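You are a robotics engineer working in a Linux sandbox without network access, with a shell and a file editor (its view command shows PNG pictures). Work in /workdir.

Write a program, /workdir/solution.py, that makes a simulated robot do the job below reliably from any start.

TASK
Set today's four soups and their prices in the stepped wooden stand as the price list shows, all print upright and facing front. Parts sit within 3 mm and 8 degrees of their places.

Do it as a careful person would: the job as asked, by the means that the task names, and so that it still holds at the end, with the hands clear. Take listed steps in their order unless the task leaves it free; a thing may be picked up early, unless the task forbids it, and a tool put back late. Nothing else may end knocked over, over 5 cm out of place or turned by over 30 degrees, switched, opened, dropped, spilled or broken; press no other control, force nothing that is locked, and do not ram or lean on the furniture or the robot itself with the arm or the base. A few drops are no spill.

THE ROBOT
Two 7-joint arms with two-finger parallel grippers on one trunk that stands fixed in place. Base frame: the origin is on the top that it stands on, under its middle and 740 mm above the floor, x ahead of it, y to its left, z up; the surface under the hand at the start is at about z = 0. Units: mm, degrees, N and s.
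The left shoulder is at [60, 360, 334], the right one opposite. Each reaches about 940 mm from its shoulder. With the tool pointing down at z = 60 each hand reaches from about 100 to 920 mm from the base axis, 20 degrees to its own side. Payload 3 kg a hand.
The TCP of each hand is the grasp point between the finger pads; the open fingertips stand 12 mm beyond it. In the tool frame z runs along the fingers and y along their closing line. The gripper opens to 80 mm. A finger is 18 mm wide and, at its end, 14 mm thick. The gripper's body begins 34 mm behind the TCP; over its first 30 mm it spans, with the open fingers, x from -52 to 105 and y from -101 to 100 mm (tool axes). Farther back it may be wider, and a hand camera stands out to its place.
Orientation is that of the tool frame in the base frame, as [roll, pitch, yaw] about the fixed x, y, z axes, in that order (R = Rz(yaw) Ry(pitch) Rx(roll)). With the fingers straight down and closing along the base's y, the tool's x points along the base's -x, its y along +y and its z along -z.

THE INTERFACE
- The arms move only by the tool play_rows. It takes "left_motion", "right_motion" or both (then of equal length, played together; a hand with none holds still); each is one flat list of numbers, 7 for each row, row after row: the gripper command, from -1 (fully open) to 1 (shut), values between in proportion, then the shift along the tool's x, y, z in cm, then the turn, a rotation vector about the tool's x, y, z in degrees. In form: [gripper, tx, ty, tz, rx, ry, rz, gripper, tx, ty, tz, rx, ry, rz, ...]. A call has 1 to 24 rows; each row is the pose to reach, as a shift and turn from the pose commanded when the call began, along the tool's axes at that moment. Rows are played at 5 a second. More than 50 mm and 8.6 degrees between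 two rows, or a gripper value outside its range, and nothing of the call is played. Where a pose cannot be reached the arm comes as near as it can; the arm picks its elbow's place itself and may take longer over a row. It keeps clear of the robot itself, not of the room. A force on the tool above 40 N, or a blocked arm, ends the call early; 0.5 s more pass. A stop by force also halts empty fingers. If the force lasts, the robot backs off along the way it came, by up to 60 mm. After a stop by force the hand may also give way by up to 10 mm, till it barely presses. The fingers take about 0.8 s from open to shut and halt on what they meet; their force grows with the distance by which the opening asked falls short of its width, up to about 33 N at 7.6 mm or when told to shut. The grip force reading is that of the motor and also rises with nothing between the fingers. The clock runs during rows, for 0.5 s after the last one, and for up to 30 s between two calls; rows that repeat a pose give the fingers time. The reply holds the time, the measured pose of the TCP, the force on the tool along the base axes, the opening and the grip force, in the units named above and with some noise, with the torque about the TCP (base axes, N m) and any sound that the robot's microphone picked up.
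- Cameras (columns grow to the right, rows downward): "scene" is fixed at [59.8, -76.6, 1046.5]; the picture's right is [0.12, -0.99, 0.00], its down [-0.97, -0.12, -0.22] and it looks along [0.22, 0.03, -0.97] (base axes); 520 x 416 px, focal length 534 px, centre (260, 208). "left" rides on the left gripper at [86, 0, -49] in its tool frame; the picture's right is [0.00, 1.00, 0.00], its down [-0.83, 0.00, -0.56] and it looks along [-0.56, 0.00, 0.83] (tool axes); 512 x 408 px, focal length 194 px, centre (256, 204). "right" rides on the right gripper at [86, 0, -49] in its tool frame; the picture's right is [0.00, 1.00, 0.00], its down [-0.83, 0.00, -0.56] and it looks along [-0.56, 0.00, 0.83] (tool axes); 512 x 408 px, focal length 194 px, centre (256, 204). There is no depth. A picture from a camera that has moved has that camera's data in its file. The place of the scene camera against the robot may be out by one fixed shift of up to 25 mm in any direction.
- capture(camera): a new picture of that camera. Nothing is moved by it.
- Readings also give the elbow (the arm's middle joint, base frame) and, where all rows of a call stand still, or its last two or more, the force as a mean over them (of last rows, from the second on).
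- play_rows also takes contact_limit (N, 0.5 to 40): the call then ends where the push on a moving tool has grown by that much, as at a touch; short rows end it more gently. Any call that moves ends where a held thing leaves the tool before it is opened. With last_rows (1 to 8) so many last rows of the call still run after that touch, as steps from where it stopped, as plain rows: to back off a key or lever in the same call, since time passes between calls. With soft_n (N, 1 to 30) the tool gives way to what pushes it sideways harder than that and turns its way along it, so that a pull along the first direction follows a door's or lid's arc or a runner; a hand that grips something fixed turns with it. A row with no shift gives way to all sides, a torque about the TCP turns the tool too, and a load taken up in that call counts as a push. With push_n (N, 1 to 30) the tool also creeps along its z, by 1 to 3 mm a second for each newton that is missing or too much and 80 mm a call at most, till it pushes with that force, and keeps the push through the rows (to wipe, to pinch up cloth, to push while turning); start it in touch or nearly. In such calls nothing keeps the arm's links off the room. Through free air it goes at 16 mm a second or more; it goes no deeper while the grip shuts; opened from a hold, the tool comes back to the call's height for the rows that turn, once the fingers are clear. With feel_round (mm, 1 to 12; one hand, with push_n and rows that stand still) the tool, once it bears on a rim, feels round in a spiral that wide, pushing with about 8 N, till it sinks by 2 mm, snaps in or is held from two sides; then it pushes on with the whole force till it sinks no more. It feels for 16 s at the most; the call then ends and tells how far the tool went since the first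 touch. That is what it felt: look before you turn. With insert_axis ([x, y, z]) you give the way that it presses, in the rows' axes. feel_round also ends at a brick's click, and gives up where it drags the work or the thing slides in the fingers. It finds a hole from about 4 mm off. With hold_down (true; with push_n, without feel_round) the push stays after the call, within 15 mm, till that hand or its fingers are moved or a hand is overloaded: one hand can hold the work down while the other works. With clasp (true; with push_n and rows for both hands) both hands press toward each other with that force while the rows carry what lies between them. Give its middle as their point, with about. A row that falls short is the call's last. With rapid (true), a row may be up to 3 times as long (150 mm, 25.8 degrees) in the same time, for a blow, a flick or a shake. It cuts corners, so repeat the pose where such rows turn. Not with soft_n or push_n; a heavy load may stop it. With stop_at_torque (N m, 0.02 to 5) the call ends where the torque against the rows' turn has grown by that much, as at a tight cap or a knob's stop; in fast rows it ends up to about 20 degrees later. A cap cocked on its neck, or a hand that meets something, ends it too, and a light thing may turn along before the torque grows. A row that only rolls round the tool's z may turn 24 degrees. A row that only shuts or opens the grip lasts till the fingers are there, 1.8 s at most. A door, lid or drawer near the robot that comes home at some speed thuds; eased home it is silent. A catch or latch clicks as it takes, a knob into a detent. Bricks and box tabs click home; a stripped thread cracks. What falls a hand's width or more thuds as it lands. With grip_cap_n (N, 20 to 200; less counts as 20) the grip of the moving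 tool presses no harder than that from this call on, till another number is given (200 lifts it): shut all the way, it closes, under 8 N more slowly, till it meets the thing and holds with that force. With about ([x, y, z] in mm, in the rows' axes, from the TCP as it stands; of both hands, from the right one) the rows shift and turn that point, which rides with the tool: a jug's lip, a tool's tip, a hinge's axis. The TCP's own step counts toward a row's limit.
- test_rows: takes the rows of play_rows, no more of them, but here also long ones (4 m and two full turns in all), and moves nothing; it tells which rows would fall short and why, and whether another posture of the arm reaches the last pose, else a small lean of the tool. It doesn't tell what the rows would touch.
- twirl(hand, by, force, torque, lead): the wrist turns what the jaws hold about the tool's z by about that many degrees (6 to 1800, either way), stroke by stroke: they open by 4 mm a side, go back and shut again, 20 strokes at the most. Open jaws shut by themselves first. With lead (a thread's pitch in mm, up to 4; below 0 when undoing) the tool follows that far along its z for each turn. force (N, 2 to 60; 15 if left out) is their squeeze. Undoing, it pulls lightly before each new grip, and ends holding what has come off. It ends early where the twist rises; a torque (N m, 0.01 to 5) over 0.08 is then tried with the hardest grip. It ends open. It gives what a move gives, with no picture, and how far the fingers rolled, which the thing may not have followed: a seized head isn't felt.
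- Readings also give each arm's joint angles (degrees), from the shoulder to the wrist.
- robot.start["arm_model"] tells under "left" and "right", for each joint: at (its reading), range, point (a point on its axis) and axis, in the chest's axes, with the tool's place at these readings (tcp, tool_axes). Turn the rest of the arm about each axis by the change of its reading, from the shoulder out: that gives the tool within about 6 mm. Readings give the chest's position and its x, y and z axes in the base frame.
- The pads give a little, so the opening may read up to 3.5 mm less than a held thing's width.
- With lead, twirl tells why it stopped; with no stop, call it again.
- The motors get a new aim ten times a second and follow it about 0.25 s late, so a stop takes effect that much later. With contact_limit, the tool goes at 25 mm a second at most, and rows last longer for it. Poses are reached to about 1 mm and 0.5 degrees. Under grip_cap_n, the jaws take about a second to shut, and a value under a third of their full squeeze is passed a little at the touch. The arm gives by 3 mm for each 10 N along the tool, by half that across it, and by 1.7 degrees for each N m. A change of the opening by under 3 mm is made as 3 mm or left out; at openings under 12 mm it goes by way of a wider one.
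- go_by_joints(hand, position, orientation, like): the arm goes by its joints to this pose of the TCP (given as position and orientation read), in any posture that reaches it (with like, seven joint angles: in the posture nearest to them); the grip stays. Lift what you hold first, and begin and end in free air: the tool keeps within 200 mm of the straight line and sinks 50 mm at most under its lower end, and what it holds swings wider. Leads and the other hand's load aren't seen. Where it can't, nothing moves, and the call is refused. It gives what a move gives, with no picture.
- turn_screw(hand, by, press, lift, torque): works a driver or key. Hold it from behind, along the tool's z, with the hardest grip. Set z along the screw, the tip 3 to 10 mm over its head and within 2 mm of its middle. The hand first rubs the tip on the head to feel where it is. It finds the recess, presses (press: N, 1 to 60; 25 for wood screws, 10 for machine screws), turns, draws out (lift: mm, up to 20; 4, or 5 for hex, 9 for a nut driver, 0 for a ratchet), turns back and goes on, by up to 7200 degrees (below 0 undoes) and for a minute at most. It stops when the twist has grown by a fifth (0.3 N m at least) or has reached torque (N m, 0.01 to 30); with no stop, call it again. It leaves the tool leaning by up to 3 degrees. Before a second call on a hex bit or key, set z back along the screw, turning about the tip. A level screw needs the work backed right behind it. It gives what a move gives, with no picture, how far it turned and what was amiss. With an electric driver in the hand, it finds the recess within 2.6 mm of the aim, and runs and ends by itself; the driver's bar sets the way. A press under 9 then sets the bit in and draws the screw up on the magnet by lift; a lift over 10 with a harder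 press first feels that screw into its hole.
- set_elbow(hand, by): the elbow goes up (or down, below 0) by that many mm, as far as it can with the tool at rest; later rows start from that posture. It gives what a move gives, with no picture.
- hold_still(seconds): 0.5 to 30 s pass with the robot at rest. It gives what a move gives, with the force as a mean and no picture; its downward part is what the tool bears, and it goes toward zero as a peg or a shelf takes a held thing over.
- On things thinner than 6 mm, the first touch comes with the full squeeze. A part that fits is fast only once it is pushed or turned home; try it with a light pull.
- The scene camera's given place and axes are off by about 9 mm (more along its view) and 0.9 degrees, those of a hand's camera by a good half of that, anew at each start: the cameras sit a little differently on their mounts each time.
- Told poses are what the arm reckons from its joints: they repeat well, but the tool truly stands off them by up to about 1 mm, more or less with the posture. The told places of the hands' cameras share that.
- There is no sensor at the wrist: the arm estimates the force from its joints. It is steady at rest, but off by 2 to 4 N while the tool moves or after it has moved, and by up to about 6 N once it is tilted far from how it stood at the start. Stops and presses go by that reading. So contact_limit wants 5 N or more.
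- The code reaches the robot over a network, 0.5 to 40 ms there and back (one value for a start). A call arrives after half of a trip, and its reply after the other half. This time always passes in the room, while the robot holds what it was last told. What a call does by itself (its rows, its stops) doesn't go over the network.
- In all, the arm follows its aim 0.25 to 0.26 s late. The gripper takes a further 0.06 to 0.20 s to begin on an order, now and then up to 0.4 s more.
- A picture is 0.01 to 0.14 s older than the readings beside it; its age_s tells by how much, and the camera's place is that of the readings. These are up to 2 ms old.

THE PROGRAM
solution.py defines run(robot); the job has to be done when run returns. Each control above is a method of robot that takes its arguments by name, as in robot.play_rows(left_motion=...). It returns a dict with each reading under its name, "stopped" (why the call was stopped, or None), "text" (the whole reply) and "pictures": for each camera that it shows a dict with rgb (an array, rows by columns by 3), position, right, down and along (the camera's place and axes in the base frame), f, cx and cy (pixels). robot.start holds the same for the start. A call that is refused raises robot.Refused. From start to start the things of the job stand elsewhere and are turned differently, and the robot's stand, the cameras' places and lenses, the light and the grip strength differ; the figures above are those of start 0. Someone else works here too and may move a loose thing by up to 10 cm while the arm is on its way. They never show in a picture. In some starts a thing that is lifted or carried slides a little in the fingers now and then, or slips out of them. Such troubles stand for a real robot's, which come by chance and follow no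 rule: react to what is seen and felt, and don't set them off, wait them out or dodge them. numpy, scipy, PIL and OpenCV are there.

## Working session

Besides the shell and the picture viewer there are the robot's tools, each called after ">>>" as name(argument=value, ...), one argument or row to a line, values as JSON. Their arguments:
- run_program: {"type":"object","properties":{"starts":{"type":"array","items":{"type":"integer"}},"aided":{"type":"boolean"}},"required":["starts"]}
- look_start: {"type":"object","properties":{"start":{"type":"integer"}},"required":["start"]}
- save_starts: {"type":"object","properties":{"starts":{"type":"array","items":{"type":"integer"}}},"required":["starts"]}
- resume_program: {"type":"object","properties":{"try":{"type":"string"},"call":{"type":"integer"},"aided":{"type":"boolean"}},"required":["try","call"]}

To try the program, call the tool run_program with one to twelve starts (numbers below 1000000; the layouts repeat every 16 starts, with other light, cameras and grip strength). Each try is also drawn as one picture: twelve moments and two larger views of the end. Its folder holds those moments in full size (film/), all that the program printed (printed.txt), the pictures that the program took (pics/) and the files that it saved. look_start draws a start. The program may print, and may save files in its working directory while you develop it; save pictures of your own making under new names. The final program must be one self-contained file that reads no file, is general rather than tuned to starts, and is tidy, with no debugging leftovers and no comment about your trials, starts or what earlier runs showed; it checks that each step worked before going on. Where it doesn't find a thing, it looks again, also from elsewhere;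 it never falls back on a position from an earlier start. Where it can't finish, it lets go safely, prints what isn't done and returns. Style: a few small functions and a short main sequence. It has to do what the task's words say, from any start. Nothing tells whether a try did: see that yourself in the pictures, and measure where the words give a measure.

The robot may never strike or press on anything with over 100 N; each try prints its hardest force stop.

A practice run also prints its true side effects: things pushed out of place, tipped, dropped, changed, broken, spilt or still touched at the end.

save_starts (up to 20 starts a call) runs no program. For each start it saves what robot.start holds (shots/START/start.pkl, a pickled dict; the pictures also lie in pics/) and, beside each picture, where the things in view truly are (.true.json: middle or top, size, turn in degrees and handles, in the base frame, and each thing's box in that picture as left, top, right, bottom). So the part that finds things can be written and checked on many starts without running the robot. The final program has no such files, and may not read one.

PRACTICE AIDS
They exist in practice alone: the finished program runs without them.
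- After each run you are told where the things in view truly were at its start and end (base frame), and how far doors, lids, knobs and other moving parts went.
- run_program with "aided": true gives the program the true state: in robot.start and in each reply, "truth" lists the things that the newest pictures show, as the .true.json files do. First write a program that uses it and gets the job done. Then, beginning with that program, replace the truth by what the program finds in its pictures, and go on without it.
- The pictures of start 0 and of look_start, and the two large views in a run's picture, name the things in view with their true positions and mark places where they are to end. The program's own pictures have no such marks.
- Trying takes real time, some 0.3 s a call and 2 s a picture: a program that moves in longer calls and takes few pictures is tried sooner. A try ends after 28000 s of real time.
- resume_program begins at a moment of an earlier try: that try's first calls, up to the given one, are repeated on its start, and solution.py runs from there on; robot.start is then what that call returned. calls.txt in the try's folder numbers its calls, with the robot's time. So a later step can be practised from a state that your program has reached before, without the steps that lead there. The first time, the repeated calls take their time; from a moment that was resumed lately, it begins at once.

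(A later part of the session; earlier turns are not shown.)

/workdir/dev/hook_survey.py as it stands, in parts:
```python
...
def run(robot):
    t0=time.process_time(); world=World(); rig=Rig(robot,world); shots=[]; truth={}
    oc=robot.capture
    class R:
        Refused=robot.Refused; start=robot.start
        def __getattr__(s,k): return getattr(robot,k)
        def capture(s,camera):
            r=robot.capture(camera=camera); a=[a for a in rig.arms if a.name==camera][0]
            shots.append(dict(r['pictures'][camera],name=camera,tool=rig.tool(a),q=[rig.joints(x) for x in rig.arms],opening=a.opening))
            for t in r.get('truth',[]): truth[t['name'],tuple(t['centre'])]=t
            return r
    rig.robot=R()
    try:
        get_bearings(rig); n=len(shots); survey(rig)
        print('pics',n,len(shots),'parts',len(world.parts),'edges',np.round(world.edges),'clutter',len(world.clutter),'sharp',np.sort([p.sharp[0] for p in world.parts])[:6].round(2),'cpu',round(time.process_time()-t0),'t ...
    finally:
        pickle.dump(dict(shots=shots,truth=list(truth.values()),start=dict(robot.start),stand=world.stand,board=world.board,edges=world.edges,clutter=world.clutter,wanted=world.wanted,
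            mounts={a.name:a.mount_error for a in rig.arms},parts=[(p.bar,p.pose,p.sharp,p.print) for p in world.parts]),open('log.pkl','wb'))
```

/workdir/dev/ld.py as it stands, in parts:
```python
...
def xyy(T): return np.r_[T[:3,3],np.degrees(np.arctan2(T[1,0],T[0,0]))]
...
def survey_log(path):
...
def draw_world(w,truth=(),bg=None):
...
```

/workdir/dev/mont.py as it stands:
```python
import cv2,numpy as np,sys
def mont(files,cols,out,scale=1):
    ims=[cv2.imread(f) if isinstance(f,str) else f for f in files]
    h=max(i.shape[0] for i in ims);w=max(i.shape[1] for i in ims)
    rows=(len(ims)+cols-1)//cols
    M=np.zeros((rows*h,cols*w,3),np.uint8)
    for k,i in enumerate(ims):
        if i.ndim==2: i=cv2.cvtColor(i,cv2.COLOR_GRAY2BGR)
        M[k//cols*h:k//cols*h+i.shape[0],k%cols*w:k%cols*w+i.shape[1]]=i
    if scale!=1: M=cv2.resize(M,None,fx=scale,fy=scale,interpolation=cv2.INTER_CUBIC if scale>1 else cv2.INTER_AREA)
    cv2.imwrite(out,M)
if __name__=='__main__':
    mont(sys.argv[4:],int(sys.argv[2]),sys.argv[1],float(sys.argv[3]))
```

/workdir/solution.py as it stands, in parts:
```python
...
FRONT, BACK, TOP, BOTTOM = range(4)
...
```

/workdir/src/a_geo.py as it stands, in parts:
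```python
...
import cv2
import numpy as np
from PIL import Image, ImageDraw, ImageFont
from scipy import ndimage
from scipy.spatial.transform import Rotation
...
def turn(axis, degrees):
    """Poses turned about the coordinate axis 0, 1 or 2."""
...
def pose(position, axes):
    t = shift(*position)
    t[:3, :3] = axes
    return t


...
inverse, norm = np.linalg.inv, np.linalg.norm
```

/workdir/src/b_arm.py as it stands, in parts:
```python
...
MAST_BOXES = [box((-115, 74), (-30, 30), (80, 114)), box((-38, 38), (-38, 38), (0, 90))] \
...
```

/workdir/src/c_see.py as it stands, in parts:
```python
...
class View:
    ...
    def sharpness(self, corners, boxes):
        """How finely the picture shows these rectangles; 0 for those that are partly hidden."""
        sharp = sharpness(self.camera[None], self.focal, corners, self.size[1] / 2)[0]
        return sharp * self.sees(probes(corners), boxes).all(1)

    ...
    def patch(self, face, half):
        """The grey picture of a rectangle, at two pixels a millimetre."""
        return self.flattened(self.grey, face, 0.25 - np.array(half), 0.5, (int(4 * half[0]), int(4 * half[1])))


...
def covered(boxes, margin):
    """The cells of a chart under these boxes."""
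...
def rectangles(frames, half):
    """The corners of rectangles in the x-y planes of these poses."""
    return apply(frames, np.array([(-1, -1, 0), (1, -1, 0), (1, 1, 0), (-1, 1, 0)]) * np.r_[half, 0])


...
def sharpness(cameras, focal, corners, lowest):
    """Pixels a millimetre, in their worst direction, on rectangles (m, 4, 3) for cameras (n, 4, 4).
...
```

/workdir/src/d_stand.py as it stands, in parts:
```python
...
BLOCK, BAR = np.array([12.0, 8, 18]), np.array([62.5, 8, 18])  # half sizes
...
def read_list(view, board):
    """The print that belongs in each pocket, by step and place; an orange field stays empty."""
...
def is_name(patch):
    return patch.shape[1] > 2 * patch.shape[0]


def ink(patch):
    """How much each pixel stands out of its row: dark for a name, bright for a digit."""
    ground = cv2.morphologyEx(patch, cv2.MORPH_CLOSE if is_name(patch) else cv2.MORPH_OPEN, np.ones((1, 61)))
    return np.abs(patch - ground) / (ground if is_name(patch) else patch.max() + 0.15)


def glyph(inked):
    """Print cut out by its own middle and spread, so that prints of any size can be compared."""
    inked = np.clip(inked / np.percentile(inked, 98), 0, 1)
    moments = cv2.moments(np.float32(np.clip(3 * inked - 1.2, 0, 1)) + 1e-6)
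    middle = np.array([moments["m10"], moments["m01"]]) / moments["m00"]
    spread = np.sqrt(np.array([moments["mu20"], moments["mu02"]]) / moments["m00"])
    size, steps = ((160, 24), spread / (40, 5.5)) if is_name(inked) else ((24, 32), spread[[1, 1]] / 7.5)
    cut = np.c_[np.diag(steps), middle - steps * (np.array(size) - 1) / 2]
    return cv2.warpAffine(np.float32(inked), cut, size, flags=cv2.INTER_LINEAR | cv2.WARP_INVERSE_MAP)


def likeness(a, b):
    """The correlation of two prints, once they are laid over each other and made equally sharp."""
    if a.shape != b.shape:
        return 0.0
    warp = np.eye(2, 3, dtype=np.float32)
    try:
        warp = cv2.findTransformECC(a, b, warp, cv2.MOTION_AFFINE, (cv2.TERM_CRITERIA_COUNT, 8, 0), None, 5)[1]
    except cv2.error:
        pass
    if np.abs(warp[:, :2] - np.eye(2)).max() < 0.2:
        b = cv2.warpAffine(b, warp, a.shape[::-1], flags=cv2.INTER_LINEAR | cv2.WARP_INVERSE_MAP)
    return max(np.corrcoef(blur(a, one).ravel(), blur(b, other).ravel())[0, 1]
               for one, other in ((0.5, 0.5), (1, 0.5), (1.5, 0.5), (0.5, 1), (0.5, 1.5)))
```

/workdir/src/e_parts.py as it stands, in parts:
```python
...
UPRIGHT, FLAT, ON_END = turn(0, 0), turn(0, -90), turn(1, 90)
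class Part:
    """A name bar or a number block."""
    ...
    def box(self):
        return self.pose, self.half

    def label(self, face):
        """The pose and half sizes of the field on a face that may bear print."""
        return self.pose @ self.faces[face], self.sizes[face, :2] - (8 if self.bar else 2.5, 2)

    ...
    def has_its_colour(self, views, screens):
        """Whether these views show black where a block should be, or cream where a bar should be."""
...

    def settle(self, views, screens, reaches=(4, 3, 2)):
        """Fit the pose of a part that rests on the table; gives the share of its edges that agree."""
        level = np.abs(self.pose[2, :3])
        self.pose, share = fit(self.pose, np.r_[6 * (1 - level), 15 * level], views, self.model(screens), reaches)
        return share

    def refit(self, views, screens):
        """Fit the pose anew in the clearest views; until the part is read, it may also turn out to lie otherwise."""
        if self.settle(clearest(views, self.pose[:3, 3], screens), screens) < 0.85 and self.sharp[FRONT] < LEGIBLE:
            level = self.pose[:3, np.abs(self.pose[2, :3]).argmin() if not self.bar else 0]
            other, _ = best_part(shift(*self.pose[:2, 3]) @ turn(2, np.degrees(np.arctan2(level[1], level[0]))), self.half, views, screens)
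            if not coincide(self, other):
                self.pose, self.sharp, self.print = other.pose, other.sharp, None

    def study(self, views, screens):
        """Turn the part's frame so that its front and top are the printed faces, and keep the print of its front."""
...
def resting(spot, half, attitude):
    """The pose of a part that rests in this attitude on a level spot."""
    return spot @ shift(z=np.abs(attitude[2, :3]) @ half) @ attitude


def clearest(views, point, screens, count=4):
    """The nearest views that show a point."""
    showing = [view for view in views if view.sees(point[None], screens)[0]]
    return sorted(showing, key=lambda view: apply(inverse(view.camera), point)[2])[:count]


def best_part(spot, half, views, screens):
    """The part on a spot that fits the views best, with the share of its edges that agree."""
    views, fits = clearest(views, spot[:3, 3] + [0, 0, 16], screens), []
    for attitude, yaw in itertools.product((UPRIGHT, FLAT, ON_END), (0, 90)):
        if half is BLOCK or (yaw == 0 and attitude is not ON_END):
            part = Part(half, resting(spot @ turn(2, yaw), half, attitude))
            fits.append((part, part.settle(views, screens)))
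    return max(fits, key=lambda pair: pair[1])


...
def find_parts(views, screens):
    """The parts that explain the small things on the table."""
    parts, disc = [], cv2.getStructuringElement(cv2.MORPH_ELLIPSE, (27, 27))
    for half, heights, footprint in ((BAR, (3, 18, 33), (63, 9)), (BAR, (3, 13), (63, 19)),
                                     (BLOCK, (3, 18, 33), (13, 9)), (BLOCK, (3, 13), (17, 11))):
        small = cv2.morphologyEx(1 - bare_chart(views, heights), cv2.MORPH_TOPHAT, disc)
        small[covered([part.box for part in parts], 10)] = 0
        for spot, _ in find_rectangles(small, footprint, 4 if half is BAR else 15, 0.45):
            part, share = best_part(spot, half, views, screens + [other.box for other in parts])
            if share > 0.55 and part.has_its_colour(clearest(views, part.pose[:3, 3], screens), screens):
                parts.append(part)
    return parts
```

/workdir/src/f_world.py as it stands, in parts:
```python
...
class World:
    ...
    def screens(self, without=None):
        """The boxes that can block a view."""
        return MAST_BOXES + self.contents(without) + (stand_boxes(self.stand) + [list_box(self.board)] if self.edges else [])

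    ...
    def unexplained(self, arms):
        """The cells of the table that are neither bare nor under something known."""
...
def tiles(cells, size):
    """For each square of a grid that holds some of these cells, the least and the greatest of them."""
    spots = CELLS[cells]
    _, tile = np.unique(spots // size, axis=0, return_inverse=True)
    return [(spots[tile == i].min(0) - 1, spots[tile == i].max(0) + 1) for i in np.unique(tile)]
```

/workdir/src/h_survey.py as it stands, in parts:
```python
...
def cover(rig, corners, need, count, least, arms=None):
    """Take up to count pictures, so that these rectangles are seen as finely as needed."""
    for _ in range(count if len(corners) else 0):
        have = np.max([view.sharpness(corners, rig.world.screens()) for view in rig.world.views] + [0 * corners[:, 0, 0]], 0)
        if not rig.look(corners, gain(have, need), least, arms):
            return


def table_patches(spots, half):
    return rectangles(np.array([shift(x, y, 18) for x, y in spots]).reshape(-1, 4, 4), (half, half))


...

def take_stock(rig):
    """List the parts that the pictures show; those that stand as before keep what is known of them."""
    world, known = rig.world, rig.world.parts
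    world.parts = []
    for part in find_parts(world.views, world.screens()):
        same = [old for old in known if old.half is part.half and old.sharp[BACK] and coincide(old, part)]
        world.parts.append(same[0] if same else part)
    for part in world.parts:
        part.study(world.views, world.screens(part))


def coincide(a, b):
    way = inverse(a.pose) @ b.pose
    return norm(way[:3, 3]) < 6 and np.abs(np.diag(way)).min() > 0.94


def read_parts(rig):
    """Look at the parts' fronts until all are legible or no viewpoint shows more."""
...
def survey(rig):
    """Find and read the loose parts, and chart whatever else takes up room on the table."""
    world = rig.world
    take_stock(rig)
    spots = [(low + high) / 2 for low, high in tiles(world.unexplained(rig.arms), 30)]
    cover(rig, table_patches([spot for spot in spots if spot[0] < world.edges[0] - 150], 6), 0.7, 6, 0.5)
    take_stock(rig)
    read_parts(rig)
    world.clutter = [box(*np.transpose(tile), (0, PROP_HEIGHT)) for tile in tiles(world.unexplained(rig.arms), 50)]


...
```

View /workdir/dev/a.png

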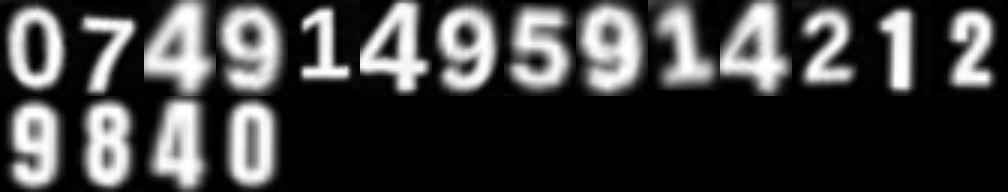

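```bash
cd /workdir && python3 - <<'E'
p='src/e_parts.py'; s=open(p).read()
s=s.replace('''    for attitude, yaw in itertools.product((UPRIGHT, FLAT, ON_END), (0, 90)):
        if half is BLOCK or (yaw == 0 and attitude is not ON_END):
            part = Part(half, resting(spot @ turn(2, yaw), half, attitude))
            fits.append((part, part.settle(views, screens)))
''','''    for attitude, yaw in itertools.product((UPRIGHT, FLAT, ON_END), (0, 45, 90, 135)):
        if half is BLOCK or (yaw == 0 and attitude is not ON_END):
            part = Part(half, resting(spot @ turn(2, yaw), half, attitude))
            fits.append((part, part.settle(views, screens)))
''')
s=s.replace("reaches=(4, 3, 2)","reaches=(5, 3, 2)")
s=s.replace('''    """The parts that explain the small things on the table."""''','''    """The parts that explain the small things on the table, other than these screens."""''')
s=s.replace("small[covered([part.box for part in parts], 10)] = 0","small[covered([part.box for part in parts] + screens[len(MAST_BOXES):], 6)] = 0")
open(p,'w').write(s)
p='src/h_survey.py'; s=open(p).read()
old=s[s.index("def take_stock"):s.index("def coincide")]
new='''def take_stock(world):
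    """Keep the parts that the pictures still show where they stood, and add those that they show elsewhere."""
    world.parts = [part for part in world.parts if part.is_there(world.views, world.screens(part))]
    world.parts += find_parts(world.views, world.screens())
    for part in world.parts:
        part.refit(world.views, world.screens(part))
        part.study(world.views, world.screens(part))


'''
s=s.replace(old,new)
old=s[s.index("    take_stock(rig)\n    spots"):s.index("    world.clutter =")]
new='''    take_stock(world)
    for _ in range(3):
        known = list(world.parts)
        spots = [(low + high) / 2 for low, high in tiles(world.unexplained(rig.arms), 30)]
        cover(rig, table_patches([spot for spot in spots if spot[0] < world.edges[0] - 150], 6), 0.7, 6, 0.5)
        read_parts(rig)
        take_stock(world)
        if world.parts == known:
            break
'''
s=s.replace(old,new)
open(p,'w').write(s)
p='src/e_parts.py'; s=open(p).read()
s=s.replace('''    def refit(self, views, screens):''','''    def is_there(self, views, screens):
        views, probe = clearest(views, self.pose[:3, 3], screens), Part(self.half, self.pose)
        return probe.settle(views, screens) > 0.5 and coincide(self, probe) and self.has_its_colour(views, screens)

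    def refit(self, views, screens):''')
open(p,'w').write(s)
E
cat > dev/t18.py <<'E'
from ld import *
ims=[]
txt={(3,1):'1',(3,2):'2',(3,3):'9',(2,2):'8',(2,3):'4',(1,2):'0',(0,0):'BB',(1,0):'TO',(2,0):'TB',(3,0):'CC'}
G=[]
for r in sys.argv[1:]:
    d,rig,w=survey_log('/workdir/runs/'+r); allv=w.views; w.views=allv[:15]; w.parts=[]; rest=allv[15:]
    t0=time.time(); take_stock(w); print(r,'found',len(w.parts),time.time()-t0)
    w.views=allv; take_stock(w); print(r,'found',len(w.parts),time.time()-t0)
    for p in w.parts:
        L=sorted([(float(round(likeness(p.print,w.wanted[k]),3)),t) for k,t in txt.items()],reverse=True)[:2] if p.print is not None else None
        t=min(d['truth'],key=lambda t:norm(p.pose[:2,3]-t['centre'][:2])); e=xyy(p.pose)
        print(e,p.sharp,L,(t['name'][:12],(e[:2]-t['centre'][:2]).round(1),round((e[3]-t['yaw']+180)%360-180)) if norm(e[:2]-t['centre'][:2])<10 else '')
        if p.bar and p.print is not None: G.append(cv2.resize(np.uint8(255*np.clip(p.print[::-1],0,1)),None,fx=2,fy=2))
    w.clutter=[box(*np.transpose(t), (0, 60)) for t in tiles(w.unexplained(rig.arms), 50)]; ims.append(draw_world(w))
mont(ims,2,'a.png'); mont(G,3,'b.png')
E
cd dev && python3 t18.py 007_start33 | cut -c1-200
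```

```text
007_start33 found 21 17.143301725387573
007_start33 found 21 40.0964732170105
[237.43 343.57  18.   114.47] [1.27 1.27 0.   1.21] [(0.569, 'TO'), (0.547, 'TB')] ('clam chowder', array([-0.6, -0.4]), 0)
[200.33  99.17  18.   103.41] [0.96 0.96 0.   0.91] [(0.977, 'TB'), (0.615, 'TO')] ('tomato basil', array([-0.7, -0.8]), 0)
[425.94 195.48  18.   133.58] [1.15 1.15 0.   1.26] [(0.976, 'TO'), (0.644, 'TB')] ('tortilla nam', array([-1.1, -0.5]), 1)
[334.19 205.31  18.   -89.87] [1.06 1.06 0.   0.95] [(0.652, 'TO'), (0.639, 'CC')] 
[ 273.6   159.81   18.   -104.56] [0.69 0.88 0.   1.19] [(0.978, 'BB'), (0.604, 'CC')] ('black bean n', array([-0.4, -0.2]), 0)
[ 506.3  -470.86   18.    178.  ] [1.16 1.77 0.   1.35] [(0.996, '8'), (0.977, '0')] ('number eight', array([-0.7, -0.9]), -1)
[ 93.02 -31.86  18.   -80.94] [0.6  0.6  0.   1.51] [(0.993, '9'), (0.963, '0')] ('number nine ', array([-1. , -0.9]), 1)
[  87.36 -140.54   18.    102.47] [0.88 0.88 0.   0.99] [(0.989, '9'), (0.919, '0')] 
[ 394.24 -505.69   18.     96.45] [1.4  1.4  0.   0.95] [(0.993, '9'), (0.96, '8')] ('number nine ', array([-0.8, -0.7]), -2)
[ 465.73 -342.64   18.    -89.48] [1.11 1.11 0.   1.24] [(0.996, '0'), (0.973, '8')] ('number zero ', array([-0.3,  0.4]), -3)
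[ 290.93 -320.08   18.    -86.72] [0.65 0.65 0.   0.84] [(0.964, '8'), (0.945, '0')] 
[  59.3   -79.97   18.   -130.06] [0.   0.46 0.   1.02] None 
[ 177.72  -80.2    18.   -148.65] [1.   1.   0.   1.22] [(0.994, '4'), (0.887, '8')] ('number four ', array([-0.3, -0.2]), 1)
[148.22  82.28  18.   116.85] [1.23 1.23 0.   0.84] [(0.989, '9'), (0.947, '8')] 
[ 207.55 -306.11   18.     56.04] [0.61 0.61 0.   0.84] [(0.991, '9'), (0.959, '0')] ('number nine ', array([-0.4, -0.1]), 0)
[ 436.75 -412.36   18.    -31.19] [1.4  1.4  0.   2.02] [(0.995, '4'), (0.884, '8')] ('number four ', array([-0.3, -0.4]), 0)
[ 346.08 -429.43   18.    -87.48] [1.02 1.02 0.   1.41] [(0.84, '2'), (0.833, '1')] 
[ 386.49 -420.71   18.   -125.49] [1.02 1.02 0.   1.54] [(0.994, '1'), (0.772, '2')] ('number one b', array([0.5, 0.3]), 1)
[ 409.94 -309.03   18.    108.57] [0.96 0.96 0.   0.84] [(0.989, '9'), (0.959, '0')] ('number nine ', array([-0.1, -0. ]), -2)
[ 577.38 -300.85   18.     38.89] [0.87 0.87 0.   0.86] [(0.994, '2'), (0.836, '1')] ('number two b', array([-0.6,  0.2]), -1)
[ 251.1  -345.06   18.   -126.11] [0.9  0.9  0.   0.93] [(0.995, '1'), (0.794, '2')] ('number one b', array([-0.9, -0.1]), 0)
```

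View /workdir/dev/b.png

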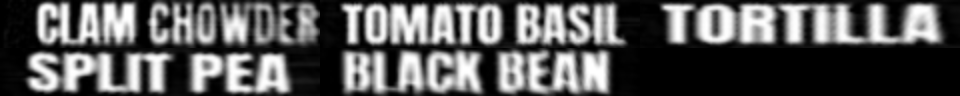

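```bash
cd /workdir && python3 - <<'E'
p='src/d_stand.py'; s=open(p).read()
s=s.replace('''    inked = np.clip(inked / np.percentile(inked, 98), 0, 1)
''','''    inked = np.clip(inked / np.percentile(inked, 98), 0, 1)
    inked /= np.maximum(ndimage.maximum_filter1d(np.percentile(inked, 90, axis=0), 61), 0.5) if is_name(inked) else 1
''')
s=s.replace("np.float32(np.clip(3 * inked - 1.2, 0, 1))","np.float32(np.clip(3 * inked - 1.2, 0, 1))")
open(p,'w').write(s)
E
cat > dev/t23.py <<'E'
from ld import *
txt={(0,0):'BB',(1,0):'TO',(2,0):'TB',(3,0):'CC'}
G=[]
for r in sys.argv[1:]:
    d,rig,w=survey_log('/workdir/runs/'+r); W=read_list(w.views[14],w.board)
    for p in w.parts:
        if p.bar:
            out=[]
            for v in w.views:
                sh=v.sharpness(rectangles(*p.label(FRONT))[None],w.screens(p))[0]
                if sh>0.45:
                    a=Part(p.half,p.pose); a.settle([v],w.screens(p),(2,2)); pa=v.patch(*a.label(FRONT)); g=glyph(ink(pa))
                    L=sorted([(float(round(likeness(g,W[k]),2)),t) for k,t in txt.items()],reverse=True)[:2]
                    out.append('%.2f:%s%.2f/%.2f'%(sh,L[0][1],L[0][0],L[1][0]))
                    if L[0][0]<0.9 and len(G)<24: G+=[np.uint8(np.clip(120*pa[::-1],0,255)),cv2.resize(np.uint8(255*np.clip(g[::-1],0,1)),None,fx=1.5,fy=2)]
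            print(' '.join(out))
mont(G,4,'b.png')
E
cd dev && python3 t23.py 007_start33 007_start32 | cut -c1-200
```

```text
0.77:BB0.70/0.68 0.50:BB0.69/0.59 0.96:TB0.98/0.62
0.75:CC0.52/0.37 1.15:TO0.98/0.65
0.46:TO0.54/0.50 1.27:CC0.95/0.57
0.56:TO0.65/0.65 1.06:TO0.65/0.64
0.69:BB0.98/0.61
0.96:BB0.97/0.63 0.52:TB0.49/0.39
0.57:TO0.89/0.55 0.85:TO0.94/0.56 0.56:TO0.94/0.57 1.00:TO0.97/0.43
0.73:TB0.96/0.60
0.73:CC0.66/0.64
0.67:TO0.42/0.40 0.76:BB0.52/0.47 0.96:CC0.93/0.57
```

View /workdir/dev/b.png

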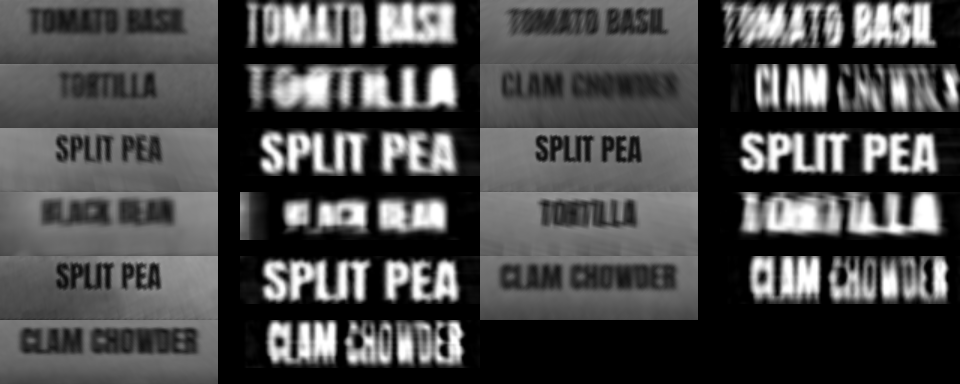

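```bash
cd /workdir && python3 - <<'E'
p='src/d_stand.py'; s=open(p).read()
old=s[s.index("def glyph(inked)"):s.index("def likeness")]
new='''def extent(profile):
    """The middle and the length of the stretch in which a profile is high."""
    high = np.flatnonzero(profile >= 0.35 * np.percentile(profile, 95))
    return (high[0] + high[-1]) / 2, high[-1] - high[0] + 1


def glyph(inked):
    """Print cut out by its own middle and size, so that prints of any size can be compared."""
    inked = np.maximum(inked - np.percentile(inked, 8, axis=0), 0)
    inked = np.float32(np.minimum(inked / (np.percentile(inked, 98) + 1e-6), 1))
    middle, lengths = np.transpose([extent(np.percentile(inked, 92, axis=axis)) for axis in (0, 1)])
    size, steps = ((160, 24), lengths / (144, 19)) if is_name(inked) else ((24, 32), lengths[[1, 1]] / 26)
    cut = np.c_[np.diag(steps), middle - steps * (np.array(size) - 1) / 2]
    return cv2.warpAffine(inked, cut, size, flags=cv2.INTER_LINEAR | cv2.WARP_INVERSE_MAP)


'''
s=s.replace(old,new)
open(p,'w').write(s)
E
cat >> dev/t23.py <<'E'
txt={(3,1):'1',(3,2):'2',(3,3):'9',(2,2):'8',(2,3):'4',(1,2):'0'}
for r in sys.argv[1:]:
    d,rig,w=survey_log('/workdir/runs/'+r); W=read_list(w.views[14],w.board)
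    for p in w.parts:
        if not p.bar:
            out=[]
            for v in w.views:
                sh=v.sharpness(rectangles(*p.label(FRONT))[None],w.screens(p))[0]
                if sh>0.45:
                    a=Part(p.half,p.pose); a.settle([v],w.screens(p),(2,2)); pa=v.patch(*a.label(FRONT)); g=glyph(ink(pa))
                    L=sorted([(float(round(likeness(g,W[k]),3)),t) for k,t in txt.items()],reverse=True)[:2]
                    out.append('%.2f:%s %.3f/%.3f '%(sh,L[0][1],L[0][0],L[1][0]))
            print(' '.join(out))
E
cd dev && python3 t23.py 007_start33 007_start32 | cut -c1-200
```

```text
0.77:TB0.87/0.68 0.50:TB0.86/0.67 0.96:TB0.98/0.63
0.75:TO0.87/0.51 1.15:TO0.98/0.65
0.46:CC0.78/0.47 1.27:CC0.94/0.52
0.56:TO0.64/0.64 1.06:TO0.62/0.60
0.69:BB0.98/0.62
0.96:BB0.97/0.63 0.52:BB0.87/0.63
0.57:TO0.88/0.52 0.85:TO0.92/0.53 0.56:TO0.93/0.56 1.00:TO0.97/0.53
0.73:TB0.96/0.61
0.73:CC0.63/0.62
0.67:CC0.85/0.52 0.76:CC0.88/0.58 0.96:CC0.93/0.60
0.70:0 0.998/0.980  1.10:0 0.996/0.980  0.82:0 0.994/0.979 
1.02:2 0.800/0.735 
0.73:4 0.996/0.906  0.57:4 0.988/0.896  1.00:4 0.996/0.900 
0.91:9 0.991/0.949  1.23:9 0.991/0.955 
0.70:1 0.996/0.778  0.60:1 0.993/0.826  1.01:1 0.995/0.784  0.96:1 0.995/0.810 
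0.68:4 0.995/0.891  1.40:4 0.996/0.905 
1.20:9 0.994/0.966  1.40:9 0.994/0.964 
0.64:8 0.973/0.956 
0.96:9 0.990/0.965 
0.90:1 0.774/0.614 

0.64:2 0.994/0.852  0.87:2 0.993/0.893 
0.61:9 0.992/0.959  0.80:9 0.993/0.953 
0.64:4 0.994/0.878 
0.75:9 0.993/0.965  1.05:9 0.993/0.958  0.98:9 0.991/0.960 
0.67:2 0.993/0.867  1.08:2 0.992/0.852 
0.79:0 0.995/0.973  0.45:0 0.996/0.977  0.53:0 0.996/0.978  0.49:0 0.995/0.980 
0.65:8 0.962/0.951 
1.02:2 0.783/0.723 
0.45:8 0.992/0.989  0.68:8 0.994/0.987  1.03:8 0.995/0.978  0.63:8 0.993/0.983 
0.46:9 0.992/0.970  0.58:9 0.993/0.978  0.59:9 0.994/0.978  0.83:9 0.996/0.964  0.52:9 0.992/0.971  0.61:9 0.991/0.971  0.65:9 0.991/0.973  0.98:9 0.996/0.966 
0.75:9 0.993/0.968  0.56:9 0.993/0.977  0.70:9 0.992/0.972  1.11:9 0.994/0.963  0.75:9 0.992/0.968 
0.85:4 0.993/0.871  1.26:4 0.992/0.880  1.11:4 0.994/0.861 
0.82:1 0.996/0.748  0.60:1 0.996/0.790  0.53:1 0.994/0.796  0.64:1 0.995/0.814  1.31:1 0.996/0.725  0.69:1 0.997/0.773 
0.50:1 0.992/0.778  1.29:1 0.996/0.738 
1.07:4 0.994/0.887  0.57:4 0.993/0.913 
1.02:9 0.991/0.963 
```

```bash
cd /workdir && python3 - <<'E'
p='src/d_stand.py'; s=open(p).read()
old=s[s.index("def extent(profile)"):s.index("def likeness")]
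new='''def glyph(inked):
    """Print cut out by its own middle and size, so that prints of any size can be compared."""
    inked = np.maximum(inked - np.percentile(inked, 8, axis=0), 0)
    inked = np.float32(np.minimum(inked / (np.percentile(inked, 98) + 1e-6), 1))
    joined = cv2.morphologyEx(np.uint8(inked >= 0.38 * inked.max()), cv2.MORPH_CLOSE, np.ones((1, 21 if is_name(inked) else 1)))
    pieces = cv2.connectedComponentsWithStats(joined)[2][1:]
    corner, lengths = pieces[pieces[:, 4].argmax(), :4].reshape(2, 2)
    size, steps = ((160, 24), lengths / (144, 19)) if is_name(inked) else ((24, 32), lengths[[1, 1]] / 26)
    cut = np.c_[np.diag(steps), corner + (lengths - 1 - steps * (np.array(size) - 1)) / 2]
    return cv2.warpAffine(inked, cut, size, flags=cv2.INTER_LINEAR | cv2.WARP_INVERSE_MAP)


'''
s=s.replace(old,new)
open(p,'w').write(s)
E
cd dev && python3 t23.py 007_start33 007_start32 | cut -c1-120 | sed -n '1,11p;19,21p;29,30p'
```

```text
0.77:TB0.88/0.69 0.50:TB0.87/0.69 0.96:TB0.98/0.66
0.75:TO0.89/0.50 1.15:TO0.98/0.66
0.46:CC0.80/0.42 1.27:CC0.94/0.55
0.56:TO0.66/0.66 1.06:TO0.65/0.64
0.69:BB0.98/0.65
0.96:BB0.97/0.65 0.52:BB0.88/0.66
0.57:TO0.89/0.56 0.85:TO0.93/0.56 0.56:TO0.93/0.66 1.00:TO0.79/0.45
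0.73:TB0.96/0.65
0.73:CC0.65/0.64
0.67:CC0.86/0.47 0.76:CC0.89/0.60 0.96:CC0.93/0.60
0.70:0 0.997/0.980  1.10:0 0.996/0.980  0.82:0 0.995/0.980 
0.96:9 0.990/0.963 
0.90:1 0.996/0.805 

1.02:2 0.783/0.723 
0.45:8 0.992/0.989  0.68:8 0.994/0.987  1.03:8 0.995/0.978  0.63:8 0.993/0.983 
```

```bash
cd /workdir && python3 - <<'E'
p='src/d_stand.py'; s=open(p).read()
old=s[s.index("def glyph(inked)"):s.index("def likeness")]
new='''def extent(profile, gap):
    """The middle and the length of the longest stretch in which a profile is high, but for short gaps."""
    high = np.flatnonzero(profile >= 0.35 * np.percentile(profile, 95))
    run = max(np.split(high, np.flatnonzero(np.diff(high) > gap) + 1), key=len)
    return (run[0] + run[-1]) / 2, run[-1] - run[0] + 1


def glyph(inked):
    """Print cut out by its own middle and size, so that prints of any size can be compared."""
    inked = np.maximum(inked - np.percentile(inked, 8, axis=0), 0)
    inked = np.float32(np.minimum(inked / (np.percentile(inked, 98) + 1e-6), 1))
    gaps = (20, 1) if is_name(inked) else (1, 1)
    middle, lengths = np.transpose([extent(np.percentile(inked, 92, axis=axis), gaps[axis]) for axis in (0, 1)])
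    size, steps = ((160, 24), lengths / (144, 19)) if is_name(inked) else ((24, 32), lengths[[1, 1]] / 26)
    cut = np.c_[np.diag(steps), middle - steps * (np.array(size) - 1) / 2]
    return cv2.warpAffine(inked, cut, size, flags=cv2.INTER_LINEAR | cv2.WARP_INVERSE_MAP)


'''
s=s.replace(old,new)
open(p,'w').write(s)
E
cd dev && python3 t23.py 007_start33 007_start32 | cut -c1-120 | sed -n '1,11p;19,21p;29,30p'; cd ..; sed -i 's/^from PIL.*$//' src/a_geo.py; python3 - <<'E'
p='/workdir/src/a_geo.py'; s=open(p).read(); s=s.replace("import numpy as np\n\n","import numpy as np\n"); open(p,'w').write(s)
p='/workdir/dev/hook_survey.py'; s=open(p).read()
s=s.replace("print('pics',n","print('pics',n")
open(p,'w').write(s)
E
head -14 src/a_geo.py; cat src/*.py dev/hook_survey.py > solution.py; python3 -c "import solution"
```

```text
0.77:TB0.87/0.68 0.50:TB0.86/0.67 0.96:TB0.98/0.63
0.75:TO0.87/0.51 1.15:TO0.98/0.65
0.46:CC0.78/0.47 1.27:CC0.94/0.52
0.56:TO0.64/0.64 1.06:TO0.62/0.60
0.69:BB0.98/0.62
0.96:BB0.97/0.63 0.52:BB0.87/0.63
0.57:TO0.88/0.52 0.85:TO0.92/0.53 0.56:TO0.93/0.56 1.00:TO0.97/0.53
0.73:TB0.96/0.61
0.73:CC0.63/0.62
0.67:CC0.85/0.52 0.76:CC0.88/0.58 0.96:CC0.93/0.60
0.70:0 0.998/0.980  1.10:0 0.996/0.980  0.82:0 0.994/0.979 
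0.96:9 0.990/0.965 
0.90:1 0.995/0.794 

1.02:2 0.783/0.723 
0.45:8 0.992/0.989  0.68:8 0.994/0.987  1.03:8 0.995/0.978  0.63:8 0.993/0.983 
"""Sets the day's soups and prices in the stepped stand as the price list shows.

Lengths are in mm, angles in degrees, poses are 4 x 4 matrices in the base frame.
The frame of a part has x along its print, -y out of its front and z out of its top.
"""
import itertools
from types import SimpleNamespace

import cv2
import numpy as np
from scipy import ndimage
from scipy.spatial.transform import Rotation
```

>>> run_program(
  starts=[50,51,52,53,54,55,56],
  aided=true,
)

```text
start 50: the program ran to its end; ended at 332 s after 140 calls; force stops 0; side effects: none; picture: runs/008_start50/film.png
truly, at the start (base frame, mm): price stand middle [358.0, -42.0, 44.0], turned -91.0 degrees; clam chowder name bar middle [279.0, 304.0, 18.0], turned -96.0 degrees; number one block middle [271.0, -434.0, 18.0], turned 99.0 degrees; number two block middle [173.0, -178.0, 18.0], turned 84.0 degrees; number nine block middle [219.0, -169.0, 18.0], turned -31.0 degrees; number nine block middle [294.0, -502.0, 18.0], turned 148.0 degrees; tomato basil name bar middle [118.0, -31.0, 18.0], turned -179.0 degrees; number four block middle [486.0, -532.0, 18.0], turned 113.0 degrees; number nine block middle [145.0, -462.0, 18.0], turned 166.0 degrees; tortilla name bar middle [401.0, 231.0, 18.0], turned -100.0 degrees; number one block middle [388.0, -313.0, 18.0], turned -125.0 degrees; number zero block middle [521.0, -328.0, 18.0], turned 137.0 degrees; number four block middle [151.0, -235.0, 18.0], turned -166.0 degrees; number nine block middle [189.0, -112.0, 18.0], turned 142.0 degrees; black bean name bar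 middle [161.0, 85.0, 18.0], turned 32.0 degrees; number nine block middle [146.0, 11.0, 18.0], turned -14.0 degrees
truly, at the end (base frame, mm): price stand middle [358.0, -42.0, 44.0], turned -91.0 degrees; clam chowder name bar middle [279.0, 304.0, 18.0], turned -96.0 degrees; number one block middle [271.0, -434.0, 18.0], turned 99.0 degrees; number two block middle [173.0, -178.0, 18.0], turned 84.0 degrees; number nine block middle [219.0, -169.0, 18.0], turned -31.0 degrees; number nine block middle [294.0, -502.0, 18.0], turned 148.0 degrees; tomato basil name bar middle [118.0, -31.0, 18.0], turned -179.0 degrees; number four block middle [486.0, -532.0, 18.0], turned 113.0 degrees; number nine block middle [145.0, -462.0, 18.0], turned 166.0 degrees; tortilla name bar middle [401.0, 231.0, 18.0], turned -100.0 degrees; number one block middle [388.0, -313.0, 18.0], turned -125.0 degrees; number zero block middle [521.0, -328.0, 18.0], turned 137.0 degrees; number four block middle [151.0, -235.0, 18.0], turned -166.0 degrees; number nine block middle [189.0, -112.0, 18.0], turned 142.0 degrees; black bean name bar middle [161.0, 85.0, 18.0], turned 32.0 degrees; number nine block middle [146.0, 11.0, 18.0], turned -14.0 degrees
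stand 0.9300076745970837
list 0.5418848167539267
list 0.9166666666666666
pics 16 32 parts 20 edges [ 742. -676.  542.] clutter 35 sharp [0.   0.   0.   0.   0.   0.68] cpu 122 t 332.3

start 51: the program ran to its end; ended at 357 s after 166 calls; force stops 0; side effects: none; picture: runs/008_start51/film.png
truly, at the start (base frame, mm): price stand middle [359.0, 139.0, 44.0], turned -95.0 degrees; clam chowder name bar middle [379.0, 502.0, 18.0], turned 4.0 degrees; number one block middle [204.0, -226.0, 18.0], turned 32.0 degrees; number two block middle [249.0, -189.0, 18.0], turned -166.0 degrees; number nine block middle [106.0, -28.0, 18.0], turned 143.0 degrees; number nine block middle [168.0, -42.0, 18.0], turned 43.0 degrees; number eight block middle [133.0, 26.0, 18.0], turned -173.0 degrees; number four block middle [274.0, -340.0, 18.0], turned -30.0 degrees; number nine block middle [203.0, 3.0, 18.0], turned 55.0 degrees; tortilla name bar middle [459.0, 424.0, 18.0], turned 0.0 degrees; number one block middle [400.0, -240.0, 18.0], turned -140.0 degrees; number zero block middle [392.0, -180.0, 18.0], turned -176.0 degrees; number four block middle [431.0, -78.0, 18.0], turned 127.0 degrees; number nine block middle [527.0, -274.0, 18.0], turned 37.0 degrees; black bean name bar middle [258.0, 416.0, 18.0], turned -108.0 degrees; number nine block middle [177.0, -157.0, 18.0], turned 85.0 degrees
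truly, at the end (base frame, mm): price stand middle [359.0, 139.0, 44.0], turned -95.0 degrees; clam chowder name bar middle [379.0, 502.0, 18.0], turned 4.0 degrees; number one block middle [204.0, -226.0, 18.0], turned 32.0 degrees; number two block middle [249.0, -189.0, 18.0], turned -166.0 degrees; number nine block middle [106.0, -28.0, 18.0], turned 143.0 degrees; number nine block middle [168.0, -42.0, 18.0], turned 43.0 degrees; tomato basil name bar middle [176.0, 294.0, 18.0], turned -108.0 degrees; number eight block middle [133.0, 26.0, 18.0], turned -173.0 degrees; number four block middle [274.0, -340.0, 18.0], turned -30.0 degrees; number nine block middle [203.0, 3.0, 18.0], turned 55.0 degrees; tortilla name bar middle [459.0, 424.0, 18.0], turned 0.0 degrees; number one block middle [400.0, -240.0, 18.0], turned -140.0 degrees; number zero block middle [392.0, -180.0, 18.0], turned -176.0 degrees; number four block middle [431.0, -78.0, 18.0], turned 127.0 degrees; number nine block middle [527.0, -274.0, 18.0], turned 37.0 degrees; black bean name bar middle [258.0, 416.0, 18.0], turned -108.0 degrees
stand 0.932020330368488
list 0.5621621621621622
list 0.671875
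pics 16 44 parts 21 edges [ 742. -474.  744.] clutter 36 sharp [0.   0.55 0.76 0.79 0.91 0.92] cpu 86 t 356.8

start 52: the program ran to its end; ended at 291 s after 123 calls; force stops 0; side effects: none; picture: runs/008_start52/film.png
truly, at the start (base frame, mm): price stand middle [318.0, -64.0, 44.0], turned 86.0 degrees; clam chowder name bar middle [453.0, 252.0, 18.0], turned 95.0 degrees; number one block middle [294.0, -386.0, 18.0], turned -142.0 degrees; number two block middle [450.0, -356.0, 18.0], turned -120.0 degrees; number nine block middle [492.0, -347.0, 18.0], turned 131.0 degrees; number nine block middle [340.0, -372.0, 18.0], turned 138.0 degrees; tomato basil name bar middle [177.0, 206.0, 18.0], turned 142.0 degrees; number eight block middle [132.0, -459.0, 18.0], turned -168.0 degrees; number four block middle [343.0, -251.0, 18.0], turned -62.0 degrees; number nine block middle [256.0, -490.0, 18.0], turned -87.0 degrees; tortilla name bar middle [476.0, -22.0, 18.0], turned 76.0 degrees; number one block middle [185.0, -294.0, 18.0], turned -60.0 degrees; number zero block middle [388.0, -535.0, 18.0], turned -132.0 degrees; number four block middle [541.0, -311.0, 18.0], turned -63.0 degrees; number nine block middle [465.0, -232.0, 18.0], turned -90.0 degrees; black bean name bar middle [272.0, 237.0, 18.0], turned 98.0 degrees
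truly, at the end (base frame, mm): price stand middle [318.0, -64.0, 44.0], turned 86.0 degrees; number one block middle [294.0, -386.0, 18.0], turned -142.0 degrees; number two block middle [450.0, -356.0, 18.0], turned -120.0 degrees; number nine block middle [492.0, -347.0, 18.0], turned 131.0 degrees; number nine block middle [340.0, -372.0, 18.0], turned 138.0 degrees; tomato basil name bar middle [177.0, 206.0, 18.0], turned 142.0 degrees; number eight block middle [132.0, -459.0, 18.0], turned -168.0 degrees; number four block middle [343.0, -251.0, 18.0], turned -62.0 degrees; number nine block middle [256.0, -490.0, 18.0], turned -87.0 degrees; tortilla name bar middle [476.0, -22.0, 18.0], turned 76.0 degrees; number one block middle [185.0, -294.0, 18.0], turned -60.0 degrees; number zero block middle [388.0, -535.0, 18.0], turned -132.0 degrees; number four block middle [541.0, -311.0, 18.0], turned -63.0 degrees; number nine block middle [465.0, -232.0, 18.0], turned -90.0 degrees; black bean name bar middle [272.0, 237.0, 18.0], turned 98.0 degrees; number nine block middle [452.0, -510.0, 18.0], turned 40.0 degrees
stand 0.9820606445467535
list 0.981675392670157
pics 15 34 parts 21 edges [ 740. -674.  544.] clutter 36 sharp [0.62 0.68 0.77 0.84 0.85 0.86] cpu 98 t 272.0

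start 53: the program ran to its end; ended at 274 s after 118 calls; force stops 0; side effects: none; picture: runs/008_start53/film.png
truly, at the start (base frame, mm): price stand middle [279.0, -43.0, 44.0], turned -2.0 degrees; clam chowder name bar middle [529.0, 233.0, 18.0], turned 89.0 degrees; number one block middle [459.0, -478.0, 18.0], turned 108.0 degrees; number two block middle [358.0, -351.0, 18.0], turned -143.0 degrees; number nine block middle [308.0, -412.0, 18.0], turned -92.0 degrees; number nine block middle [364.0, -288.0, 18.0], turned 14.0 degrees; tomato basil name bar middle [124.0, 178.0, 18.0], turned -64.0 degrees; number eight block middle [484.0, -231.0, 18.0], turned 17.0 degrees; number four block middle [276.0, -212.0, 18.0], turned -117.0 degrees; number nine block middle [242.0, -295.0, 18.0], turned 120.0 degrees; tortilla name bar middle [415.0, 173.0, 18.0], turned -125.0 degrees; number one block middle [165.0, -429.0, 18.0], turned 145.0 degrees; number zero block middle [294.0, -470.0, 18.0], turned 66.0 degrees; number nine block middle [386.0, -470.0, 18.0], turned 59.0 degrees; black bean name bar middle [263.0, 210.0, 18.0], turned -118.0 degrees; number nine block middle [256.0, -516.0, 18.0], turned 53.0 degrees
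truly, at the end (base frame, mm): price stand middle [279.0, -43.0, 44.0], turned -2.0 degrees; number one block middle [459.0, -478.0, 18.0], turned 108.0 degrees; number two block middle [358.0, -351.0, 18.0], turned -143.0 degrees; number nine block middle [308.0, -412.0, 18.0], turned -92.0 degrees; number eight block middle [484.0, -231.0, 18.0], turned 17.0 degrees; number nine block middle [242.0, -295.0, 18.0], turned 120.0 degrees; number one block middle [165.0, -429.0, 18.0], turned 145.0 degrees; number zero block middle [294.0, -470.0, 18.0], turned 66.0 degrees; number nine block middle [386.0, -470.0, 18.0], turned 59.0 degrees; number nine block middle [256.0, -516.0, 18.0], turned 53.0 degrees; number nine block middle [482.0, -305.0, 18.0], turned 17.0 degrees; number seven block middle [346.0, -430.0, 18.0], turned -90.0 degrees; number five block middle [291.0, -320.0, 18.0], turned -90.0 degrees; calculator middle [636.0, -405.0, 10.0], turned -95.0 degrees; masking tape middle [656.0, -565.0, 13.0], turned -90.0 degrees; fan guard middle [315.0, -900.0, 10.0], turned -90.0 degrees
stand 0.9817366228772829
list 0.828125
pics 15 32 parts 21 edges [ 742. -674.  542.] clutter 39 sharp [0.64 0.68 0.71 0.81 0.84 0.91] cpu 100 t 253.5

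start 54: the program ran to its end; ended at 273 s after 127 calls; force stops 0; side effects: none; picture: runs/008_start54/film.png
truly, at the start (base frame, mm): price stand middle [337.0, 201.0, 44.0], turned -90.0 degrees; clam chowder name bar middle [411.0, 492.0, 18.0], turned 85.0 degrees; number one block middle [116.0, -26.0, 18.0], turned 153.0 degrees; number two block middle [110.0, 94.0, 18.0], turned 3.0 degrees; number nine block middle [438.0, -24.0, 18.0], turned -145.0 degrees; tomato basil name bar middle [148.0, 187.0, 18.0], turned -84.0 degrees; number eight block middle [356.0, -59.0, 18.0], turned -148.0 degrees; number four block middle [423.0, -88.0, 18.0], turned -43.0 degrees; number nine block middle [71.0, 164.0, 18.0], turned 78.0 degrees; tortilla name bar middle [305.0, 583.0, 18.0], turned 171.0 degrees; number one block middle [393.0, 7.0, 18.0], turned -29.0 degrees; number zero block middle [203.0, -103.0, 18.0], turned 176.0 degrees; number four block middle [239.0, -263.0, 18.0], turned -9.0 degrees; number nine block middle [179.0, -158.0, 18.0], turned -41.0 degrees; black bean name bar middle [185.0, 513.0, 18.0], turned 74.0 degrees; number nine block middle [307.0, -84.0, 18.0], turned -168.0 degrees
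truly, at the end (base frame, mm): price stand middle [337.0, 201.0, 44.0], turned -90.0 degrees; clam chowder name bar middle [411.0, 492.0, 18.0], turned 85.0 degrees; number one block middle [116.0, -26.0, 18.0], turned 153.0 degrees; number two block middle [110.0, 94.0, 18.0], turned 3.0 degrees; tomato basil name bar middle [148.0, 187.0, 18.0], turned -84.0 degrees; number nine block middle [71.0, 164.0, 18.0], turned 78.0 degrees; tortilla name bar middle [305.0, 583.0, 18.0], turned 171.0 degrees; number zero block middle [203.0, -103.0, 18.0], turned 176.0 degrees; number nine block middle [179.0, -158.0, 18.0], turned -41.0 degrees; black bean name bar middle [185.0, 513.0, 18.0], turned 74.0 degrees; number four block middle [76.0, -79.0, 18.0], turned 161.0 degrees
stand 0.9119766643788607
list 0.9453125
pics 15 33 parts 21 edges [ 692. -428.  792.] clutter 36 sharp [0.   0.53 0.66 0.82 0.86 0.89] cpu 106 t 273.1

start 55: the program crashed; ended at 409 s after 184 calls; force stops 1, the hardest at 49 N; side effects: none; picture: runs/008_start55/film.png
truly, at the start (base frame, mm): price stand middle [331.0, 109.0, 44.0], turned 89.0 degrees; clam chowder name bar middle [187.0, 304.0, 18.0], turned 81.0 degrees; number one block middle [456.0, -91.0, 18.0], turned 114.0 degrees; number two block middle [90.0, -77.0, 18.0], turned 149.0 degrees; number nine block middle [198.0, -299.0, 18.0], turned 116.0 degrees; number nine block middle [475.0, -44.0, 18.0], turned 137.0 degrees; tomato basil name bar middle [123.0, 169.0, 18.0], turned 166.0 degrees; number eight block middle [455.0, -154.0, 18.0], turned -102.0 degrees; number four block middle [98.0, -17.0, 18.0], turned 123.0 degrees; number nine block middle [239.0, -191.0, 18.0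], turned 48.0 degrees; tortilla name bar middle [464.0, 377.0, 18.0], turned -18.0 degrees; number one block middle [268.0, -309.0, 18.0], turned -140.0 degrees; number zero block middle [214.0, -123.0, 18.0], turned 77.0 degrees; number four block middle [168.0, -227.0, 18.0], turned -115.0 degrees; number nine block middle [296.0, -223.0, 18.0], turned 29.0 degrees; black bean name bar middle [271.0, 418.0, 18.0], turned -97.0 degrees
truly, at the end (base frame, mm): price stand middle [331.0, 109.0, 44.0], turned 89.0 degrees; clam chowder name bar middle [187.0, 304.0, 18.0], turned 81.0 degrees; number one block middle [456.0, -91.0, 18.0], turned 114.0 degrees; number two block middle [90.0, -77.0, 18.0], turned 149.0 degrees; number nine block middle [198.0, -299.0, 18.0], turned 116.0 degrees; number nine block middle [475.0, -44.0, 18.0], turned 137.0 degrees; tomato basil name bar middle [123.0, 169.0, 18.0], turned 166.0 degrees; number eight block middle [455.0, -154.0, 18.0], turned -102.0 degrees; number four block middle [98.0, -17.0, 18.0], turned 123.0 degrees; number nine block middle [239.0, -191.0, 18.0], turned 48.0 degrees; tortilla name bar middle [464.0, 377.0, 18.0], turned -18.0 degrees; number one block middle [268.0, -309.0, 18.0], turned -140.0 degrees; number zero block middle [214.0, -123.0, 18.0], turned 77.0 degrees; number four block middle [168.0, -227.0, 18.0], turned -115.0 degrees; number nine block middle [296.0, -223.0, 18.0], turned 29.0 degrees; black bean name bar middle [271.0, 418.0, 18.0], turned -97.0 degrees
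stand 0.9652800524074681
list 0.9947916666666666
Traceback (most recent call last):
  File "solution.py", line 1112, in run
    get_bearings(rig); n=len(shots); survey(rig)
                                     ~~~~~~^^^^^
  File "solution.py", line 1077, in survey
    read_parts(rig)
    ~~~~~~~~~~^^^^^
  File "solution.py", line 1056, in read_parts
    view = faces and rig.look(np.array([face[0] for face in faces]), gain([face[1] for face in faces], LEGIBLE * 1.1), 0.1)
                     ~~~~~~~~^^^^^^^^^^^^^^^^^^^^^^^^^^^^^^^^^^^^^^^^^^^^^^^^^^^^^^^^^^^^^^^^^^^^^^^^^^^^^^^^^^^^^^^^^^^^^^
  File "solution.py", line 976, in look
    self.travel(arm, q)
    ~~~~~~~~~~~^^^^^^^^
  File "solution.py", line 920, in travel
    self.hop(arm, self.joints(arm), q)
    ~~~~~~~~^^^^^^^^^^^^^^^^^^^^^^^^^^
  File "solution.py", line 906, in hop
    self.hop(arm, a, (a + b) / 2)
    ~~~~~~~~^^^^^^^^^^^^^^^^^^^^^
  File "solution.py", line 907, in hop
    return self.hop(arm, (a + b) / 2, b)
           ~~~~~~~~^^^^^^^^^^^^^^^^^^^^^
  File "solution.py", line 912, in hop
    raise Trouble(stopped)
<run_path>.Trouble: stopped (left hand): the force on the tool passed its limit at 49 N (the readings are from after the stop); the commanded pose is now the measured one

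start 56: the program ran to its end; ended at 594 s after 279 calls; force stops 0; side effects: none; picture: runs/008_start56/film.png
truly, at the start (base frame, mm): price stand middle [367.0, 30.0, 44.0], turned -93.0 degrees; clam chowder name bar middle [409.0, 292.0, 18.0], turned -70.0 degrees; number one block middle [139.0, 97.0, 18.0], turned -162.0 degrees; number two block middle [409.0, -325.0, 18.0], turned -72.0 degrees; number nine block middle [366.0, -445.0, 18.0], turned 88.0 degrees; number nine block middle [367.0, -220.0, 18.0], turned -106.0 degrees; tomato basil name bar middle [505.0, 422.0, 18.0], turned -159.0 degrees; number eight block middle [109.0, -46.0, 18.0], turned -80.0 degrees; number four block middle [221.0, -218.0, 18.0], turned 12.0 degrees; number nine block middle [202.0, 44.0, 18.0], turned -3.0 degrees; tortilla name bar middle [52.0, 209.0, 18.0], turned -146.0 degrees; number one block middle [222.0, -121.0, 18.0], turned -45.0 degrees; number zero block middle [464.0, -177.0, 18.0], turned -103.0 degrees; number four block middle [237.0, -324.0, 18.0], turned -75.0 degrees; number nine block middle [409.0, -397.0, 18.0], turned 166.0 degrees; black bean name bar middle [192.0, 240.0, 18.0], turned 88.0 degrees
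truly, at the end (base frame, mm): price stand middle [367.0, 30.0, 44.0], turned -93.0 degrees; number one block middle [139.0, 97.0, 18.0], turned -162.0 degrees; number two block middle [409.0, -325.0, 18.0], turned -72.0 degrees; number nine block middle [366.0, -445.0, 18.0], turned 88.0 degrees; number nine block middle [367.0, -220.0, 18.0], turned -106.0 degrees; tomato basil name bar middle [505.0, 422.0, 18.0], turned -159.0 degrees; number eight block middle [109.0, -46.0, 18.0], turned -80.0 degrees; number four block middle [221.0, -218.0, 18.0], turned 12.0 degrees; number nine block middle [202.0, 44.0, 18.0], turned -3.0 degrees; tortilla name bar middle [52.0, 209.0, 18.0], turned -146.0 degrees; number one block middle [222.0, -121.0, 18.0], turned -45.0 degrees; number zero block middle [464.0, -177.0, 18.0], turned -103.0 degrees; number four block middle [237.0, -324.0, 18.0], turned -75.0 degrees; number nine block middle [409.0, -397.0, 18.0], turned 166.0 degrees; black bean name bar middle [192.0, 240.0, 18.0], turned 88.0 degrees; number nine block middle [101.0, -116.0, 18.0], turned -9.0 degrees
stand 0.9750174703004891
list 0.9244791666666666
pics 15 44 parts 21 edges [ 740. -574.  642.] clutter 38 sharp [0.   0.51 0.52 0.57 0.62 0.69] cpu 106 t 593.9
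```

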